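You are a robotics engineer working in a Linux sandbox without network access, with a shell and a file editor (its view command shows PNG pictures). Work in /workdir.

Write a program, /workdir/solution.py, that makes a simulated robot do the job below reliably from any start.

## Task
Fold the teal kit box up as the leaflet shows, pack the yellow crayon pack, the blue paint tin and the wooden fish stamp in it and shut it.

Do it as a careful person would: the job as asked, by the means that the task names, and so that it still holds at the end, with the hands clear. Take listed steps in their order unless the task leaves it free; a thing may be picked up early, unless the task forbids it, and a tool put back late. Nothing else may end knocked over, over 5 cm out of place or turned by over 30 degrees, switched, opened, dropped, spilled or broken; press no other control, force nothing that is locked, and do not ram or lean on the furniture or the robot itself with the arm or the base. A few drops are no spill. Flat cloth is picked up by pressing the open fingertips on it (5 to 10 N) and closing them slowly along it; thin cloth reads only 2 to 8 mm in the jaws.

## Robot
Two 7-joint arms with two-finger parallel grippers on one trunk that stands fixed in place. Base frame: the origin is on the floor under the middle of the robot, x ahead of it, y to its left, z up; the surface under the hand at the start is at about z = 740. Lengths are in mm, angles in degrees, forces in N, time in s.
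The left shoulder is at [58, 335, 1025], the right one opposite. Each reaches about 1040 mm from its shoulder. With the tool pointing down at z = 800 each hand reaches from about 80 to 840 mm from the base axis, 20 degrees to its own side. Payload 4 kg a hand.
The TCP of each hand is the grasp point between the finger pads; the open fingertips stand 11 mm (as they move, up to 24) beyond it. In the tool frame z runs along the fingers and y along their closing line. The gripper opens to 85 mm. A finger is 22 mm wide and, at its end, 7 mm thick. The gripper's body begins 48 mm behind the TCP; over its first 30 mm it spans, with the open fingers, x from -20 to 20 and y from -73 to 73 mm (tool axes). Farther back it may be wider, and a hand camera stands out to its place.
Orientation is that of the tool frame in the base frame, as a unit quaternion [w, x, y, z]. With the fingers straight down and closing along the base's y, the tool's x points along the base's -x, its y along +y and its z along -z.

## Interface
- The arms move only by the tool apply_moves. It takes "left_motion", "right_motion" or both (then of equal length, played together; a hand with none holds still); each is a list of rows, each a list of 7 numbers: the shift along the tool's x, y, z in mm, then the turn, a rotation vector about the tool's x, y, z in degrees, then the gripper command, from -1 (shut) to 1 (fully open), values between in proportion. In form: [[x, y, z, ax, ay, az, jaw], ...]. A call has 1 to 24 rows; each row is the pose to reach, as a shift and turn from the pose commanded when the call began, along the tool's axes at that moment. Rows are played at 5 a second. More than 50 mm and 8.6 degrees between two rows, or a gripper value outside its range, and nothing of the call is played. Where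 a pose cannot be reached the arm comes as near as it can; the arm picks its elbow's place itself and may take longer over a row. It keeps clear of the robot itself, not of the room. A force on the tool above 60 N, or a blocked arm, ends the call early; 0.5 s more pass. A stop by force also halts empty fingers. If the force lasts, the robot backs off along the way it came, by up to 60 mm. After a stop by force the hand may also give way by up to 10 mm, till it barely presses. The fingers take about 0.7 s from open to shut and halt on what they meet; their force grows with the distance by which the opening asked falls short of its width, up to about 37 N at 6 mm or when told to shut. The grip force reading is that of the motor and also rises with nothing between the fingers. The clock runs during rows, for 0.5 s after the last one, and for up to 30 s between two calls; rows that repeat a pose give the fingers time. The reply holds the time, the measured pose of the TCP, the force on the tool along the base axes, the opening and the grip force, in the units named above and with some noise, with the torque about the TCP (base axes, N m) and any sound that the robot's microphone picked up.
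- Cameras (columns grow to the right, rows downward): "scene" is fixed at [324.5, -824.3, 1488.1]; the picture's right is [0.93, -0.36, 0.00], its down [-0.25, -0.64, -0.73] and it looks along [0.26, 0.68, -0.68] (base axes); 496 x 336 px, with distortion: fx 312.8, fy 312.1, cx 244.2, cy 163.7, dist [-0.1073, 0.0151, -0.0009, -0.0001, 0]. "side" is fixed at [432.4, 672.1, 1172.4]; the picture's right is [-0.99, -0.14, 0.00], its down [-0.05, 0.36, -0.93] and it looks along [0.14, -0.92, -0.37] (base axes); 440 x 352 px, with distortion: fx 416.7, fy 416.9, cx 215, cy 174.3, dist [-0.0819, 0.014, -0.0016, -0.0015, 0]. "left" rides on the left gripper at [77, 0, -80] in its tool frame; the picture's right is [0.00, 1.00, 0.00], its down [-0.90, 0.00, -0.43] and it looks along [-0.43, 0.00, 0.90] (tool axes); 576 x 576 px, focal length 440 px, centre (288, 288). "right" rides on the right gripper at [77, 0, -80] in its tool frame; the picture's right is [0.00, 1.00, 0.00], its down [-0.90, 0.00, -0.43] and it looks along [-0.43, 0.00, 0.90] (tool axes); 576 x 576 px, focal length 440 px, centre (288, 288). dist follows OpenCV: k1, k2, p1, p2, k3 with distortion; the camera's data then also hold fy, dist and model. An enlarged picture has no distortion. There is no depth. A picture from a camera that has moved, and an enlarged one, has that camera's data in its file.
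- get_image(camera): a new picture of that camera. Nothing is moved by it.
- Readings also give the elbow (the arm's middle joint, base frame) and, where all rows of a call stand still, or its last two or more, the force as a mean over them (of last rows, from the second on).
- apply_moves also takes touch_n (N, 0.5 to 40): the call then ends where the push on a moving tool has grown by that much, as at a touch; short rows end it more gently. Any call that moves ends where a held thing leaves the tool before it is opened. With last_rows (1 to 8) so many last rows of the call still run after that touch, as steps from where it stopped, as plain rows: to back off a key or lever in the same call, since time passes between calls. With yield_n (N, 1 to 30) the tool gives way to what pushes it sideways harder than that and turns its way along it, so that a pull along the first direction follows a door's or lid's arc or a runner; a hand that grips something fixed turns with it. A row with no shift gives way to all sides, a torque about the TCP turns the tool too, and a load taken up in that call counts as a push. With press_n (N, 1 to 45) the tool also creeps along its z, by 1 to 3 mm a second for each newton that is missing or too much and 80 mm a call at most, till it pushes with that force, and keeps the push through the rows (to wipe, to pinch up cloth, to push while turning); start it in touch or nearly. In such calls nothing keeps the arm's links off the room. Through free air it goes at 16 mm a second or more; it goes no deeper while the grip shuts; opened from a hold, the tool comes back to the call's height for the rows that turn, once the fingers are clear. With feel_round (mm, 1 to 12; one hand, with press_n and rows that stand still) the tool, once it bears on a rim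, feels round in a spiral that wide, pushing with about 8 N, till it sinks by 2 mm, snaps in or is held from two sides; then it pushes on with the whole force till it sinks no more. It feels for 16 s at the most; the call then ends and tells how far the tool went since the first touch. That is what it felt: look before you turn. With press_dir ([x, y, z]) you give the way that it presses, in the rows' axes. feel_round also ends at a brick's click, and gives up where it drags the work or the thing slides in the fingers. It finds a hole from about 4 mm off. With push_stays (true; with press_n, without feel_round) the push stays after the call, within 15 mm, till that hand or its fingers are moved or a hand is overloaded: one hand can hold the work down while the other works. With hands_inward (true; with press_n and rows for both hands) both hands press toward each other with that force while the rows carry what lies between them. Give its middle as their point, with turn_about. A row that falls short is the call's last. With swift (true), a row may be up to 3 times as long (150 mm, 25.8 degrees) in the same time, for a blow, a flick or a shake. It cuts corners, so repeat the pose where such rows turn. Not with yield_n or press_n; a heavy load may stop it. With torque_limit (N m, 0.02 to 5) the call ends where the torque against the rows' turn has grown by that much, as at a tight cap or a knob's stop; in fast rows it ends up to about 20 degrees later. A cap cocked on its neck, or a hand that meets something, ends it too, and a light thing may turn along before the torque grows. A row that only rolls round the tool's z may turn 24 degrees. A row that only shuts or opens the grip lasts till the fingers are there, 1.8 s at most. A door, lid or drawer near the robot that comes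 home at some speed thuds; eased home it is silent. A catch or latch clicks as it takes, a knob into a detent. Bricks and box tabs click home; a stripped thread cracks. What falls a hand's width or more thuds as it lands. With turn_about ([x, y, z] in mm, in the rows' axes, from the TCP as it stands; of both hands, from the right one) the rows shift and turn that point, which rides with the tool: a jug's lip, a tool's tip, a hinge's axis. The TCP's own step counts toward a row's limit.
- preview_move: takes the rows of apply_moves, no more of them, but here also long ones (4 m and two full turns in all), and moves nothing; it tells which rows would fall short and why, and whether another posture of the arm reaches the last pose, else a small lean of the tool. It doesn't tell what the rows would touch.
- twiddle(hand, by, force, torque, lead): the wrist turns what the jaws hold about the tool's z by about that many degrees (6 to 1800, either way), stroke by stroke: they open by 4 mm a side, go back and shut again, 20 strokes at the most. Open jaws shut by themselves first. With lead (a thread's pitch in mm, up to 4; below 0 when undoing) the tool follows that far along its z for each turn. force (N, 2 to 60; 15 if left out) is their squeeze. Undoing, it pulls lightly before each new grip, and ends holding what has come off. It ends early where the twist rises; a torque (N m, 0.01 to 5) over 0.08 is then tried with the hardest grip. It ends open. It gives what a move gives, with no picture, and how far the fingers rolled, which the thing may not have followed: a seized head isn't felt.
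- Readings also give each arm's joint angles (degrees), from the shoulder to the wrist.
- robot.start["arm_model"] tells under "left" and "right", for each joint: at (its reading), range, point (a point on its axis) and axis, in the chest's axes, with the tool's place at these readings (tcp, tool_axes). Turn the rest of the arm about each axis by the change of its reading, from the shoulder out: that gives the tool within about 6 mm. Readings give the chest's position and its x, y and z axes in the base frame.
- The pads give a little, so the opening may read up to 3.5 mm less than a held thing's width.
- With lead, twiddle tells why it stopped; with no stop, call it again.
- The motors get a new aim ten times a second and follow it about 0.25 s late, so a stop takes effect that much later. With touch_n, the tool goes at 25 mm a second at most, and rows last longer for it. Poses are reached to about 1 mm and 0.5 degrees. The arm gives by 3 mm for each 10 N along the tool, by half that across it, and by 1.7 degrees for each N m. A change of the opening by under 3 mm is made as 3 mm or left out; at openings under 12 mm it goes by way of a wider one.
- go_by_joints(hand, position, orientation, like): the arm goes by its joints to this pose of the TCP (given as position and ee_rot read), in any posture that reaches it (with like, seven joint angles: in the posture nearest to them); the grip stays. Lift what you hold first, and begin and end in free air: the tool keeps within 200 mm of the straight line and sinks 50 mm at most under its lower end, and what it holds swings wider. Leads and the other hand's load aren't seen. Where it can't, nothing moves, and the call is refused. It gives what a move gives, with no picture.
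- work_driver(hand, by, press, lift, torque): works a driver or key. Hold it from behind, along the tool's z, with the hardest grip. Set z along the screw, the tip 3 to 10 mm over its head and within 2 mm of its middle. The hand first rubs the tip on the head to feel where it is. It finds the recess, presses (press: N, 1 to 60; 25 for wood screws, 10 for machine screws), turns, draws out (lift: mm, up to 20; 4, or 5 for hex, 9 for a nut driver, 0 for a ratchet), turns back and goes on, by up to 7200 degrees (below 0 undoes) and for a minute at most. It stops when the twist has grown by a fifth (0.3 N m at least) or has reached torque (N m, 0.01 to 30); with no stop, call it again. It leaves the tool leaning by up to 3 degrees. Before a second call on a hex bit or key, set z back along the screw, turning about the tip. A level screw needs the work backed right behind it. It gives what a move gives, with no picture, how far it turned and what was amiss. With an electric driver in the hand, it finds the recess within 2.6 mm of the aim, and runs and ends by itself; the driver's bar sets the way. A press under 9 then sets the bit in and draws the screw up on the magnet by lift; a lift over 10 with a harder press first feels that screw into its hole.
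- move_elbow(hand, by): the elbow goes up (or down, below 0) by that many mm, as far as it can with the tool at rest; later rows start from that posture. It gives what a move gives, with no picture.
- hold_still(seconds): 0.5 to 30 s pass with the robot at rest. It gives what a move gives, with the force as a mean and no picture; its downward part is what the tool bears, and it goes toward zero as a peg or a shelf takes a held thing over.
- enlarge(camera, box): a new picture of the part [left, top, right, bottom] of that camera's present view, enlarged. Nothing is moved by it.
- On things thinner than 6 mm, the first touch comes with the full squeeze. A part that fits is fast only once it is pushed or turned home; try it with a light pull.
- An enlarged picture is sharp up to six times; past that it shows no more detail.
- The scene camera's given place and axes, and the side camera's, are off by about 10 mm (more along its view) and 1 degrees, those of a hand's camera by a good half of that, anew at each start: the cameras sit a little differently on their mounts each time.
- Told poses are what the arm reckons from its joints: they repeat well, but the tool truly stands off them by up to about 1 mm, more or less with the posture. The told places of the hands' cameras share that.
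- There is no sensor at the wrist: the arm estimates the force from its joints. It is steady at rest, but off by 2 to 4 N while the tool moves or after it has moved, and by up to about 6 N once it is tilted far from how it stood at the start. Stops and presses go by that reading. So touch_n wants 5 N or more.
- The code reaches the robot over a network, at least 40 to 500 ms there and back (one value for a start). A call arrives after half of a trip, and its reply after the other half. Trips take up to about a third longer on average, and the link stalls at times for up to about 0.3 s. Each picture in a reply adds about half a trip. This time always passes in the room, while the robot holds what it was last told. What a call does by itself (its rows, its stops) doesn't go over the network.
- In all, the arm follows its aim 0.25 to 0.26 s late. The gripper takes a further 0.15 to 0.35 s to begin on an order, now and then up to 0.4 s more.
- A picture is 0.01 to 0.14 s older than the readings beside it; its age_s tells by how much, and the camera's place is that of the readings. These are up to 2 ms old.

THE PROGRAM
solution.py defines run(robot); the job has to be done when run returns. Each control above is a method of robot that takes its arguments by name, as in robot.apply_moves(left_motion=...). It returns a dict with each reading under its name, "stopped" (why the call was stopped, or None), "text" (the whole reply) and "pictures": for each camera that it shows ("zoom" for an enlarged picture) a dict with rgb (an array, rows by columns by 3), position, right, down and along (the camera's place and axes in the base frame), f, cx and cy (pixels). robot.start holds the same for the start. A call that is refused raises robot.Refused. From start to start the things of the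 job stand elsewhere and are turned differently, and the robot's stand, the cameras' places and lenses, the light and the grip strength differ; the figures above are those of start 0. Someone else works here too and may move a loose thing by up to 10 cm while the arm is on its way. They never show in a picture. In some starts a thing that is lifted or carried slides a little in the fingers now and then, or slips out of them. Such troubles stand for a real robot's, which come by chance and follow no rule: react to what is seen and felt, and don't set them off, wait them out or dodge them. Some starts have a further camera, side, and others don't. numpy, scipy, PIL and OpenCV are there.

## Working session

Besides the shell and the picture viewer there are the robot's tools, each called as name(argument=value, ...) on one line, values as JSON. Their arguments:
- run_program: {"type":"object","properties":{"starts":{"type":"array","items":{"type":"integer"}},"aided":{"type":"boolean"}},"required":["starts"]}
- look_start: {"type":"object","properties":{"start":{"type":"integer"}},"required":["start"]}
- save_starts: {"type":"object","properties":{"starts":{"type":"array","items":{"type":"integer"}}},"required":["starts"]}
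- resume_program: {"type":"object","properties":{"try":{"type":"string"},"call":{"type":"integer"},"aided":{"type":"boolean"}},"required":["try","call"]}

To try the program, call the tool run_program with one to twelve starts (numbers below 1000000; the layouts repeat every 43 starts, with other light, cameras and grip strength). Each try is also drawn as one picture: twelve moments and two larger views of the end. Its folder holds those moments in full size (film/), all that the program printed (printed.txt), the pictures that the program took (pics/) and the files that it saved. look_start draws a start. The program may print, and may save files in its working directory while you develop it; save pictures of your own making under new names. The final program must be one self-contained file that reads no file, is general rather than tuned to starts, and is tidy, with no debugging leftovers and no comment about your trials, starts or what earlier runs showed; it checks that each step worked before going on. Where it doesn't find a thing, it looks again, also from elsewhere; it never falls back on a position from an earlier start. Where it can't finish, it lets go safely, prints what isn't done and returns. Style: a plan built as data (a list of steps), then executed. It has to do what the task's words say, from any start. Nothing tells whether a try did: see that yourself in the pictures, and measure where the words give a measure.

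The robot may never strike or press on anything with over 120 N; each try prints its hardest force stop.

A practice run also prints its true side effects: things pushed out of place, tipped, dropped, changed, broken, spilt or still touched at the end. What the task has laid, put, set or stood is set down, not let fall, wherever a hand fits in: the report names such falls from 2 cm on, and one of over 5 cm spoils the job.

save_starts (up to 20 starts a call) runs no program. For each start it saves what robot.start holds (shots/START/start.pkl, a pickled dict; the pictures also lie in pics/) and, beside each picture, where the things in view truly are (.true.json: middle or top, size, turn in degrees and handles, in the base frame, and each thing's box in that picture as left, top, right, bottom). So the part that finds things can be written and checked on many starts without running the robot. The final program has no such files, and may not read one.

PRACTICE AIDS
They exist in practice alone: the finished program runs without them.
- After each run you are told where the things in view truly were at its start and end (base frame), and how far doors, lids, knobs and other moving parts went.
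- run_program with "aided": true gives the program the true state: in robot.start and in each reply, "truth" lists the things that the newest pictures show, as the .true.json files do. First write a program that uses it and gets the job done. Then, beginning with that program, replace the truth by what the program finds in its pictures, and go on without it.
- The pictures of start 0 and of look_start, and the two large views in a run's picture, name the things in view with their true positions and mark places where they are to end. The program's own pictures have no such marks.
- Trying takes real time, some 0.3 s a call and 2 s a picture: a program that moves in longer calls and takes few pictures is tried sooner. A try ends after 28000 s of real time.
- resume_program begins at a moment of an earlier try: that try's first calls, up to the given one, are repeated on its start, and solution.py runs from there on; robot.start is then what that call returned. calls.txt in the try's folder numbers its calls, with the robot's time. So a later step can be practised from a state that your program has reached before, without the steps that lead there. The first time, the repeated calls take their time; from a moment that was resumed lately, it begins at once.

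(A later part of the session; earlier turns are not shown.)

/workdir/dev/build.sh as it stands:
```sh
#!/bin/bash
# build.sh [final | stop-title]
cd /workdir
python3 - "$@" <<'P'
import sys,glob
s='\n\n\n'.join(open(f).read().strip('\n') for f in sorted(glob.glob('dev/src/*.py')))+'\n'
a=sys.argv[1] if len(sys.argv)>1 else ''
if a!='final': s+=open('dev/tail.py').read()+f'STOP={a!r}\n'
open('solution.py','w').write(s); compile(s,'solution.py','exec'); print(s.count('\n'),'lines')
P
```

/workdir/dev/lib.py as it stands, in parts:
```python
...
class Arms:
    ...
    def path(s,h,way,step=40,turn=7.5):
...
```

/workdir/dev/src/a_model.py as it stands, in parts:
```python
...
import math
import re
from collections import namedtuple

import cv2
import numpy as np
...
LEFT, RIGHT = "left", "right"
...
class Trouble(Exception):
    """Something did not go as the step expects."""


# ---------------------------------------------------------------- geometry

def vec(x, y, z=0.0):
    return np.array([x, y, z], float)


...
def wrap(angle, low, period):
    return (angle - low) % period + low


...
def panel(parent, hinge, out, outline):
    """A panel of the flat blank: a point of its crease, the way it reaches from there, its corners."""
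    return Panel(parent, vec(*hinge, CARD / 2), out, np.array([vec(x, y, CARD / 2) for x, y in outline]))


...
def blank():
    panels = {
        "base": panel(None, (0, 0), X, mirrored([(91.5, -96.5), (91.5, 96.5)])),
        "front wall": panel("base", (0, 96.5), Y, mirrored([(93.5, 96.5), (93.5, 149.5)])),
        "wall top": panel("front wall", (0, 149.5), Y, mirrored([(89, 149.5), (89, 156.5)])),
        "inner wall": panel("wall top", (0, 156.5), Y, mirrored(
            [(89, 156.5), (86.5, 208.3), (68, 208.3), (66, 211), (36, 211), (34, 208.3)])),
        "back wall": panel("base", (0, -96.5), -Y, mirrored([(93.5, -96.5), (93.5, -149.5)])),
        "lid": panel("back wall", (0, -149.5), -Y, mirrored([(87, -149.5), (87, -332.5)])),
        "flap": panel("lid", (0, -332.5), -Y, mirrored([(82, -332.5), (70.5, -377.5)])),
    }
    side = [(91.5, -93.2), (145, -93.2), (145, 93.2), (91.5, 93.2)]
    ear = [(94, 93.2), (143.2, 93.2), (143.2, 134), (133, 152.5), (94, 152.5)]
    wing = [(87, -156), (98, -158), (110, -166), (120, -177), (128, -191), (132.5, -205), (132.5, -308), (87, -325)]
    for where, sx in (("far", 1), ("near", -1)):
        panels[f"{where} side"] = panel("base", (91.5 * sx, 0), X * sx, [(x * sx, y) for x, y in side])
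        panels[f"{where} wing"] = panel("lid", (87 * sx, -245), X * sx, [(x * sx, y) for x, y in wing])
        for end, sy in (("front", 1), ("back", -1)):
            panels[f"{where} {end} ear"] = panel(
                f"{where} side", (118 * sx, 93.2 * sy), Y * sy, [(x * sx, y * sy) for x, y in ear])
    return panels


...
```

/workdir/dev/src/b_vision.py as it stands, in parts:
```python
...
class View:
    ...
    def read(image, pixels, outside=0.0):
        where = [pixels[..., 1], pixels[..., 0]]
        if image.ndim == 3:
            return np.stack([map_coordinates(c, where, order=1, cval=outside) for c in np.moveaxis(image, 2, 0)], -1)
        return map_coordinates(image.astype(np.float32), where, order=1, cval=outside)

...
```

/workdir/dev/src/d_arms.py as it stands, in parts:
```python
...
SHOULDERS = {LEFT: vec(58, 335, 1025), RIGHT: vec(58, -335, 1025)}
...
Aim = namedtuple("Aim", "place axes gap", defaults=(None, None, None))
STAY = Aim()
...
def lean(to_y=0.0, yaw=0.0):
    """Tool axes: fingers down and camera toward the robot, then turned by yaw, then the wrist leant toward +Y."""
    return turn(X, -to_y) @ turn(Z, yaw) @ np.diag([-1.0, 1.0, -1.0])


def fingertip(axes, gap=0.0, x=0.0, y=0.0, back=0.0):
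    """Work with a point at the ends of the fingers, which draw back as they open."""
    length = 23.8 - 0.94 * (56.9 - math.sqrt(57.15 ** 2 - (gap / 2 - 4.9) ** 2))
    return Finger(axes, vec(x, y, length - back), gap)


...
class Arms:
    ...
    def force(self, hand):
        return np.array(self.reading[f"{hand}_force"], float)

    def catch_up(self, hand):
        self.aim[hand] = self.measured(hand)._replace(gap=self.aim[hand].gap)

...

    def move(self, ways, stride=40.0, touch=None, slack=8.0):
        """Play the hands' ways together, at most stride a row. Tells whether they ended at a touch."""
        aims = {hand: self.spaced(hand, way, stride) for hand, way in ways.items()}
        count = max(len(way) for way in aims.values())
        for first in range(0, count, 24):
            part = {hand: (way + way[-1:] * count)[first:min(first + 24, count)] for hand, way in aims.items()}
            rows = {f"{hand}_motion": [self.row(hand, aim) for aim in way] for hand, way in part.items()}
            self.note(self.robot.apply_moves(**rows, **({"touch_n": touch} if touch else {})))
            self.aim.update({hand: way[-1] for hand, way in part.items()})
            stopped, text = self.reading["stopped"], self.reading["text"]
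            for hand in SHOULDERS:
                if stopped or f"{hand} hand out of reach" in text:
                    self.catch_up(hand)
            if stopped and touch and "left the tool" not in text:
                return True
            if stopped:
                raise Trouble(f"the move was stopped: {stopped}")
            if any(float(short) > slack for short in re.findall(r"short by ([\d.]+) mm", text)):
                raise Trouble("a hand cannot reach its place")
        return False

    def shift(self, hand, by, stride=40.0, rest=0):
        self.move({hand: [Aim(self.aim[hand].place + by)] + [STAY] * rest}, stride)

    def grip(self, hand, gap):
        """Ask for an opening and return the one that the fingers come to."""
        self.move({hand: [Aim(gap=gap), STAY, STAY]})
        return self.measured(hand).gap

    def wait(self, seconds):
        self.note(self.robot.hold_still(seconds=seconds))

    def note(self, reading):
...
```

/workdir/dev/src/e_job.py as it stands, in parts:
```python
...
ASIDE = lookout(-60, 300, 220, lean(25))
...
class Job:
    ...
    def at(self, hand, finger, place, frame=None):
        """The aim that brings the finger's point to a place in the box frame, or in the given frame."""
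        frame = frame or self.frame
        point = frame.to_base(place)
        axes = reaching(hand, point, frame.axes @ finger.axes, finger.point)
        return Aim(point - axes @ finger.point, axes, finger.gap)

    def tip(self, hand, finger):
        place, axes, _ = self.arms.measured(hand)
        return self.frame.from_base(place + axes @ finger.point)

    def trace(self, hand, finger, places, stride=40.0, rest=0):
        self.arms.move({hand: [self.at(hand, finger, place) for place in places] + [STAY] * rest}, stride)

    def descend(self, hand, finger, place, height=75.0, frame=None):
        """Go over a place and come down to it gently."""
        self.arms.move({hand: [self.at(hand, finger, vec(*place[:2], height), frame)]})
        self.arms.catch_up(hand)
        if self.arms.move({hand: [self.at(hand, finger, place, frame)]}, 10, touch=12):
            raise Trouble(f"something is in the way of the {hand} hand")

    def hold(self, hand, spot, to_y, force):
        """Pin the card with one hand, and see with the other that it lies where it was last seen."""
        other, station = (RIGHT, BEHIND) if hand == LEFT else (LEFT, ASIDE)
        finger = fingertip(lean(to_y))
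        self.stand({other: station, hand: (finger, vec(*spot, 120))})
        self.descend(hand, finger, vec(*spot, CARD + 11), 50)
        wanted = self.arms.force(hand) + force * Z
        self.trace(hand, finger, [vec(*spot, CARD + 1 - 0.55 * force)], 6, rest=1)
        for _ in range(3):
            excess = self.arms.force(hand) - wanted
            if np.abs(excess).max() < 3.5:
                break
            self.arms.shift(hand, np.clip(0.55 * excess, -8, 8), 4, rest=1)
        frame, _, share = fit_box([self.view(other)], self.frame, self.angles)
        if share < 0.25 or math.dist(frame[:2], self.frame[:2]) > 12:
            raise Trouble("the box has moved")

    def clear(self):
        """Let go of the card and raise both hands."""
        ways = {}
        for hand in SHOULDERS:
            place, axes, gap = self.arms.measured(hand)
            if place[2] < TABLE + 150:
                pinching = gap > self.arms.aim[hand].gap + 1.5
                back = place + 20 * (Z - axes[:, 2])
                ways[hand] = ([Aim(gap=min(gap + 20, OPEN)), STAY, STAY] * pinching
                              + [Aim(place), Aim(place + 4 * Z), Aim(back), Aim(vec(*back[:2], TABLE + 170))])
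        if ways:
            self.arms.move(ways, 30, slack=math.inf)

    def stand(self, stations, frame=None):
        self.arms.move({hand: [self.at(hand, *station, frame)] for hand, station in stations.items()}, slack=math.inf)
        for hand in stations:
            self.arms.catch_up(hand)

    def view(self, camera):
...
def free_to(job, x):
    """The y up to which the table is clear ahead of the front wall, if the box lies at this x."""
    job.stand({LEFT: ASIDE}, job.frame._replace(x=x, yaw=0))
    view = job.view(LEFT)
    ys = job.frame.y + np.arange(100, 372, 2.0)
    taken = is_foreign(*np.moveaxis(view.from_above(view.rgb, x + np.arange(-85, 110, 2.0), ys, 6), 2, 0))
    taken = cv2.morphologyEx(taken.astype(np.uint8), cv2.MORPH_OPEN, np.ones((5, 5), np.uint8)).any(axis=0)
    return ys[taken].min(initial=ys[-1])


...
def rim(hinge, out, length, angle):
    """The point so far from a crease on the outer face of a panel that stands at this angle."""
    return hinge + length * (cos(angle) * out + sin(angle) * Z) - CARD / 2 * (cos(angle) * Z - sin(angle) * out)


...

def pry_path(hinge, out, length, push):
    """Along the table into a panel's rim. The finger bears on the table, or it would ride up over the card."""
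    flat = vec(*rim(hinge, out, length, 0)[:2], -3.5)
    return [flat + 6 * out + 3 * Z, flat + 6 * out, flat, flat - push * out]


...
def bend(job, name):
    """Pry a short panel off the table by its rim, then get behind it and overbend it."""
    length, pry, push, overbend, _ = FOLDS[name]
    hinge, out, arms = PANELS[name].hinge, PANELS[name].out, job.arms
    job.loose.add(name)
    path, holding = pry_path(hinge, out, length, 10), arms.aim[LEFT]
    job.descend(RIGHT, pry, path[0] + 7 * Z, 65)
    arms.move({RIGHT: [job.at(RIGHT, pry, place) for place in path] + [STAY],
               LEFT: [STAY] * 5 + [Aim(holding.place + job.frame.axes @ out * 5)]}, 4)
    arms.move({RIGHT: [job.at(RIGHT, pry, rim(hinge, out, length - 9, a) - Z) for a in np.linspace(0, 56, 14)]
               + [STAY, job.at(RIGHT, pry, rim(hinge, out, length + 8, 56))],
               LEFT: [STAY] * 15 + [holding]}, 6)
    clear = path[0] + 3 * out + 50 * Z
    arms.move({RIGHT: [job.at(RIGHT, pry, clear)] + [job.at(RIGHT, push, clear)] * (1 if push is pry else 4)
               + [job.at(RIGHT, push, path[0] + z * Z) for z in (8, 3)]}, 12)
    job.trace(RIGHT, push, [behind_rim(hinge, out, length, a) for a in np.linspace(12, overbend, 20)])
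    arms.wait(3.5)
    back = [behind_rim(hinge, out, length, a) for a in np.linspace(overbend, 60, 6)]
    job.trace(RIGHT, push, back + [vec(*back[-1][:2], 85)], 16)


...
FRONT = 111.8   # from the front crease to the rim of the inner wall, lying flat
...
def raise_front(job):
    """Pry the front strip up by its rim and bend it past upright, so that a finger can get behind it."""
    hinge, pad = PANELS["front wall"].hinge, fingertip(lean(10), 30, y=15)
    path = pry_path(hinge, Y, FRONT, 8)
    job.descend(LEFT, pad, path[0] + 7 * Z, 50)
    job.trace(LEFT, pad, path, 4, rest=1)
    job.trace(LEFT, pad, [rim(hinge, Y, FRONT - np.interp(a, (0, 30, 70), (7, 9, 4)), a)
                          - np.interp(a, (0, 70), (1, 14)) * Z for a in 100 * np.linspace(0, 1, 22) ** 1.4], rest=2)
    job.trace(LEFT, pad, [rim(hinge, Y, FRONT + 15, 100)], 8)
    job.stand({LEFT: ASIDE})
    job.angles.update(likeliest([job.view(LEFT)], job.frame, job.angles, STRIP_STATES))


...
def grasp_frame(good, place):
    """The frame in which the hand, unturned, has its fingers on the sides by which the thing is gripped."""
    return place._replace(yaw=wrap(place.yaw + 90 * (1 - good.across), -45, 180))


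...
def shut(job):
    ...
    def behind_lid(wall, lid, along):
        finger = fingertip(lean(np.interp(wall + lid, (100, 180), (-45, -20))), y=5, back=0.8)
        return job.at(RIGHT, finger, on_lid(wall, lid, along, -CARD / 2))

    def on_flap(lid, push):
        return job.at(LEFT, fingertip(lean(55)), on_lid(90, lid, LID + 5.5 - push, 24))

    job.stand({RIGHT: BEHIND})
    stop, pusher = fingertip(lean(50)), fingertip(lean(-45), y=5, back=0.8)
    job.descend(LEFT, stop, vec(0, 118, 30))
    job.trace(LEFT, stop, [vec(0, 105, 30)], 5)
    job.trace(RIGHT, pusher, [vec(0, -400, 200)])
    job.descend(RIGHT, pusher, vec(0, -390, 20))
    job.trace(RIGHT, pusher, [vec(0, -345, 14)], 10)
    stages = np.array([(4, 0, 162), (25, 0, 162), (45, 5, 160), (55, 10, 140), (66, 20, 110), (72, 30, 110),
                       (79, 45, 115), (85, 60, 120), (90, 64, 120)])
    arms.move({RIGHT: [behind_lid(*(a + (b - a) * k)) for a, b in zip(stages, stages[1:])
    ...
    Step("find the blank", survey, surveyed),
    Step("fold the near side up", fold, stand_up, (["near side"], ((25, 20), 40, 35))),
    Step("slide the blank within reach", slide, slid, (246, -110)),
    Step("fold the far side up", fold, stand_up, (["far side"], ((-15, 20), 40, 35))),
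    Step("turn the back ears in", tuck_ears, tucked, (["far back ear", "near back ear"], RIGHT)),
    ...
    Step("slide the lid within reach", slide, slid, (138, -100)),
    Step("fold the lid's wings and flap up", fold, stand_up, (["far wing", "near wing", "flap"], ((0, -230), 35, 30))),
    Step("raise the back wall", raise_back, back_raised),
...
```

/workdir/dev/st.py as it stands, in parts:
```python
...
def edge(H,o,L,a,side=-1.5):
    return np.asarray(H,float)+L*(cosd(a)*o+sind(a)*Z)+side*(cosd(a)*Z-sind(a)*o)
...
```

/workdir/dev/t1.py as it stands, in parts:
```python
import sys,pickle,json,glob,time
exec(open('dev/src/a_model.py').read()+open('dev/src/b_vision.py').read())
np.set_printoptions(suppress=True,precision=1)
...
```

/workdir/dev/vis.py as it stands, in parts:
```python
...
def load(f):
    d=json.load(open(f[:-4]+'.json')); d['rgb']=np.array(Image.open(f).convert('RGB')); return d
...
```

```bash
cd /workdir/dev/src; python3 - <<'E'
import re
def sub(f,a,b,n=1):
    s=open(f).read(); assert s.count(a)>=1,(f,a); assert n==0 or s.count(a)==n,(f,a,s.count(a)); open(f,'w').write(s.replace(a,b))
sub('a_model.py','import re\nfrom collections import namedtuple\n','from collections import namedtuple\nfrom contextlib import suppress\n')
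sub('a_model.py','''    """Something did not go as the step expects."""
''','''    """Something did not go as the step expects."""


class OutOfReach(Trouble):
    """A hand came only as near to its place as the arm can."""
''')
sub('a_model.py','(87 * sx, -245)','(87 * sx, -256)')
sub('d_arms.py','touch=None, slack=8.0):','touch=None):')
sub('d_arms.py','''            stopped, text = self.reading["stopped"], self.reading["text"]
            for hand in SHOULDERS:
                if stopped or f"{hand} hand out of reach" in text:
                    self.catch_up(hand)
            if stopped and touch and "left the tool" not in text:
                return True
            if stopped:
                raise Trouble(f"the move was stopped: {stopped}")
            if any(float(short) > slack for short in re.findall(r"short by ([\\d.]+) mm", text)):
                raise Trouble("a hand cannot reach its place")
        return False
''','''            stopped, text = self.reading["stopped"], self.reading["text"]
            if stopped or "out of reach" in text:
                for hand in ways:
                    self.catch_up(hand)
            if "out of reach" in text:
                raise OutOfReach("a hand cannot reach its place")
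            if stopped and touch and "left the tool" not in text:
                return True
            if stopped:
                raise Trouble(f"the move was stopped: {stopped}")
        return False

    def approach(self, ways, stride=40.0):
        """Play ways through free air. A hand that cannot reach the end of its way comes as near as it can."""
        try:
            self.move(ways, stride)
        except OutOfReach:
            for hand, way in ways.items():
                with suppress(OutOfReach):
                    self.move({hand: way[-1:]}, stride)
        for hand in ways:
            self.catch_up(hand)
''')
sub('e_job.py','self.arms.move(ways, 30, slack=math.inf)','self.arms.approach(ways, 30)')
sub('e_job.py','''    def stand(self, stations, frame=None):
        self.arms.move({hand: [self.at(hand, *station, frame)] for hand, station in stations.items()}, slack=math.inf)
        for hand in stations:
            self.arms.catch_up(hand)
''','''    def stand(self, stations, frame=None):
        """Send hands to stations round the box. These keep to the robot's axes, however the box is turned."""
        frame = (frame or self.frame)._replace(yaw=0)
        self.arms.approach({hand: [self.at(hand, *station, frame)] for hand, station in stations.items()})
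''')
sub('e_job.py','job.stand({LEFT: ASIDE}, job.frame._replace(x=x, yaw=0))','job.stand({LEFT: ASIDE}, job.frame._replace(x=x))')
sub('e_job.py','''        for _ in range(3):
            excess = self.arms.force(hand) - wanted
            if np.abs(excess).max() < 3.5:
                break
            self.arms.shift(hand, np.clip(0.55 * excess, -8, 8), 4, rest=1)
''','''        for _ in range(2):
            excess = self.arms.force(hand) - wanted
            if np.abs(excess).max() > 3.5:
                self.arms.shift(hand, np.clip(0.55 * excess, -4, 4), 4, rest=1)
''')
sub('e_job.py','''def pry_path(hinge, out, length, push):
    """Along the table into a panel's rim. The finger bears on the table, or it would ride up over the card."""
    flat = vec(*rim(hinge, out, length, 0)[:2], -3.5)
    return [flat + 6 * out + 3 * Z, flat + 6 * out, flat, flat - push * out]
''','''def butt(job, hand, finger, edge, out, push):
    """Push a finger against the rim of a flat panel. It bears on the table, or it would ride up over the card.

    Where the panel overhangs the table, the finger stays just high enough not to catch the table's edge.
    """
    start = vec(*(edge + 6 * out)[:2], -3.5)
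    job.descend(hand, finger, start + 10 * Z, 65)
    job.trace(hand, finger, [start], 4, rest=1)
    if job.tip(hand, finger)[2] < -1.8:
        start[2] = 0.6
    job.trace(hand, finger, [start, start - 6 * out, start - (6 + push) * out], 4, rest=1)
''')
sub('e_job.py','''    path, holding = pry_path(hinge, out, length, 10), arms.aim[LEFT]
    job.descend(RIGHT, pry, path[0] + 7 * Z, 65)
    arms.move({RIGHT: [job.at(RIGHT, pry, place) for place in path] + [STAY],
               LEFT: [STAY] * 5 + [Aim(holding.place + job.frame.axes @ out * 5)]}, 4)
    arms.move({RIGHT: [job.at(RIGHT, pry, rim(hinge, out, length - 9, a) - Z) for a in np.linspace(0, 56, 14)]
               + [STAY, job.at(RIGHT, pry, rim(hinge, out, length + 8, 56))],
               LEFT: [STAY] * 15 + [holding]}, 6)
    clear = path[0] + 3 * out + 50 * Z
    arms.move({RIGHT: [job.at(RIGHT, pry, clear)] + [job.at(RIGHT, push, clear)] * (1 if push is pry else 4)
               + [job.at(RIGHT, push, path[0] + z * Z) for z in (8, 3)]}, 12)
''','''    butt(job, RIGHT, pry, rim(hinge, out, length, 0), out, 11)
    arms.move({RIGHT: [job.at(RIGHT, pry, rim(hinge, out, length - 10, a) - Z) for a in np.linspace(2, 56, 14)]
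               + [STAY, job.at(RIGHT, pry, rim(hinge, out, length + 8, 56))]}, 6)
    outside = rim(hinge, out, length + 6, 0)
    above = outside + 3 * out + 50 * Z
    arms.move({RIGHT: [job.at(RIGHT, pry, above)] + [job.at(RIGHT, push, above)] * (1 if push is pry else 4)
               + [job.at(RIGHT, push, outside + z * Z) for z in (7.5, 2.5)]}, 12)
''')
sub('e_job.py','''    path = pry_path(hinge, Y, FRONT, 8)
    job.descend(LEFT, pad, path[0] + 7 * Z, 50)
    job.trace(LEFT, pad, path, 4, rest=1)
''','''    butt(job, LEFT, pad, rim(hinge, Y, FRONT, 0), Y, 8)
''')
sub('e_job.py','((25, 20), 40, 35)','((25, 30), 30, 27)')
sub('e_job.py','((-15, 20), 40, 35)','((-15, 30), 35, 27)')
sub('e_job.py','((0, -230), 35, 30)','((0, -226), 32, 27)')
sub('e_job.py','wrap(place.yaw + 90 * (1 - good.across), -45, 180)','wrap(place.yaw + 90 * (1 - good.across), -15, 180)')
sub('e_job.py','lean(np.interp(wall + lid, (100, 180), (-45, -20))), y=5','lean(np.interp(wall + lid, (100, 180), (-45, -20)), -25), y=5')
sub('e_job.py','fingertip(lean(-45), y=5, back=0.8)','fingertip(lean(-45, -25), y=5, back=0.8)')
E
grep -n "goods\|yaw" ../../shots/0/pics/000_scene.true.json | head -5; cd /workdir; python3 - <<'E'
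import json,glob,numpy as np
out=[]
for s in range(43):
    T={}
    for f in glob.glob(f'shots/{s}/pics/*.true.json')+glob.glob(f'shots/{s}/*.true.json'):
        d=json.load(open(f)); d=d['things'] if isinstance(d,dict) else d
        for e in d: T[e['name']]=e
    r=[s]
    for n in ('yellow crayon pack','blue paint tin','wooden fish stamp'):
        e=T.get(n)
        if e: r+=[*e['centre'][:2],(e['yaw']+90)%180-90]; sz=e['size']
        else: r+=[np.nan]*3
        if s==0: print(n,e)
    out.append(r)
np.set_printoptions(suppress=True,precision=0,linewidth=200)
o=np.array(out); print(np.nanmin(o,0)); print(np.nanmax(o,0)); print(o[:12])
E
```

```text
1:{"time_s": 0.0, "things": [{"name": "teal kit box", "centre": [666.0, -200.0, 741.0], "size": [183.0, 193.0, 3.0], "yaw": 168.0, "tilt": 0, "foot_top_z": [740.0, 743.0], "box": [239, 158, 307, 207]}, {"name": "yellow crayon pack", "centre": [717.0, 111.0, 757.0], "size": [95.0, 48.0, 18.0], "yaw": -96.0, "tilt": 0, "foot_top_z": [748.0, 766.0], "box": [240, 112, 258, 132]}, {"name": "teal kit box inside", "top": [666.0, -202.0, 743.0], "size": [156.0, 156.0], "yaw": 168.0}, {"name": "blue paint tin", "centre": [632.0, 120.0, 757.0], "size": [100.0, 52.0, 19.0], "yaw": -96.0, "tilt": 0, "foot_top_z": [748.0, 767.0], "box": [223, 115, 238, 135]}, {"name": "wooden fish stamp", "centre": [550.0, 129.0, 758.0], "size": [60.0, 44.0, 20.0], "yaw": -96.0, "tilt": 0, "foot_top_z": [748.0, 768.0], "box": [200, 122, 214, 136]}, {"name": "teal kit box right back ear", "centre": [525.0, -296.0, 741.0], "handles": [[525.0, -319.0, 741.0]], "moves": "turns", "axis": [-0.98, 0.21, 0.0], "pivot": [531.0, -267.0, 741.0], "now": 0.0, "shut_open": [90.0, 0.0], "box": [232, 207, 252, 225]}, {"name": "teal kit box right side", "centre": [551.0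, -176.0, 741.0], "moves": "turns", "axis": [0.21, 0.98, 0.0], "pivot": [577.0, -181.0, 741.0], "now": 0.0, "shut_open": [90.0, 0.0], "box": [223, 165, 249, 210]}, {"name": "teal kit box right lid wing", "centre": [510.0, -417.0, 741.0], "handles": [[492.0, -426.0, 741.0]], "moves": "turns", "axis": [0.21, 0.98, 0.0], "pivot": [531.0, -418.0, 741.0], "now": 0.0, "shut_open": [90.0, 0.0], "box": [241, 223, 268, 278]}, {"name": "teal kit box back wall", "centre": [641.0, -321.0, 741.0], "moves": "turns", "axis": [-0.98, 0.21, 0.0], "pivot": [646.0, -295.0, 741.0], "now": -0.0, "shut_open": [90.0, 0.0], "box": [249, 199, 313, 222]}, {"name": "goods board", "centre": [632.0, 120.0, 744.0], "size": [130.0, 250.0, 8.0], "yaw": -96.0, "tilt": 0, "foot_top_z": [740.0, 748.0], "box": [194, 113, 264, 144]}, {"name": "teal kit box right front ear", "centre": [576.0, -56.0, 741.0], "handles": [[585.0, -35.0, 741.0]], "moves": "turns", "axis": [0.98, -0.21, 0.0], "pivot": [570.0, -84.0, 741.0], "now": -0.0, "shut_open": [90.0, 0.0], "box": [223, 153, 238, 167]}, {"name": "teal kit box lid", "centre": [616.0, -436.0, 741.0], "moves": "turns", "axis": [-0.98, 0.21, 0.0], "pivot": [635.0, -347.0, 741.0], "now": 0.0, "shut_open": [90.0, 0.0], "box": [253, 213, 335, 280]}, {"name": "teal kit box front wall", "centre": [692.0, -80.0, 741.0], "moves": "turns", "axis": [0.98, -0.21, 0.0], "pivot": [686.0, -106.0, 741.0], "now": -0.0, "shut_open": [90.0, 0.0], "box": [236, 148, 290, 164]}, {"name": "teal kit box left back ear", "centre": [756.0, -345.0, 741.0], "handles": [[741.0, -365.0, 741.0]], "moves": "turns", "axis": [-0.98, 0.21, 0.0], "pivot": [763.0, -316.0, 741.0], "now": 0.0, "shut_open": [90.0, 0.0], "box": [308, 196, 327, 214]}, {"name": "teal kit box wall top", "centre": [698.0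, -51.0, 741.0], "moves": "turns", "axis": [0.98, -0.21, 0.0], "pivot": [697.0, -54.0, 741.0], "now": -0.0, "shut_open": [90.0, 0.0], "box": [237, 147, 285, 153]}, {"name": "teal kit box left side", "centre": [782.0, -225.0, 741.0], "moves": "turns", "axis": [-0.21, -0.98, 0.0], "pivot": [756.0, -219.0, 741.0], "now": 0.0, "shut_open": [90.0, 0.0], "box": [290, 157, 323, 199]}]}
yellow crayon pack {'name': 'yellow crayon pack', 'centre': [717.0, 111.0, 757.0], 'size': [95.0, 48.0, 18.0], 'yaw': -96.0, 'tilt': 0, 'foot_top_z': [748.0, 766.0], 'box': [124, 365, 220, 419]}
blue paint tin {'name': 'blue paint tin', 'centre': [632.0, 120.0, 757.0], 'size': [100.0, 52.0, 19.0], 'yaw': -96.0, 'tilt': 0, 'foot_top_z': [748.0, 767.0], 'box': [116, 293, 225, 355]}
wooden fish stamp {'name': 'wooden fish stamp', 'centre': [550.0, 129.0, 758.0], 'size': [60.0, 44.0, 20.0], 'yaw': -96.0, 'tilt': 0, 'foot_top_z': [748.0, 768.0], 'box': [133, 215, 206, 274]}
[  0. 589.  63. -90. 504.  64. -90. 421.  41. -90.]
[ 42. 778. 293.  89. 693. 273.  89. 610. 273.  89.]
[[  0. 717. 111.  84. 632. 120.  84. 550. 129.  84.]
 [  1. 706.  66.  87. 621.  70.  87. 539.  74.  87.]
 [  2. 695. 243. -88. 610. 240. -88. 528. 237. -88.]
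 [  3. 643. 190. -81. 559. 177. -81. 477. 164. -81.]
 [  4. 606. 248.  81. 522. 261.  81. 440. 273.  81.]
 [  5. 605. 264. -86. 520. 258. -86. 437. 252. -86.]
 [  6. 690. 144. -74. 608. 120. -74. 529.  96. -74.]
 [  7. 706. 159.  89. 621. 161.  89. 538. 163.  89.]
 [  8. 653. 292. -66. 575. 258. -66. 500. 224. -66.]
 [  9. 603. 171.  87. 518. 175.  87. 435. 179.  87.]
 [ 10. 705. 162.  83. 620. 172.  83. 538. 182.  83.]
 [ 11. 670. 222. -84. 585. 213. -84. 503. 204. -84.]]
```

```bash
cd /workdir; sed -i 's/wrap(place.yaw + 90 \* (1 - good.across), -15, 180)/wrap(place.yaw + 90 * (1 - good.across), -10, 180)/' dev/src/e_job.py; dev/build.sh ""; nproc
```

```text
1176 lines
2
```

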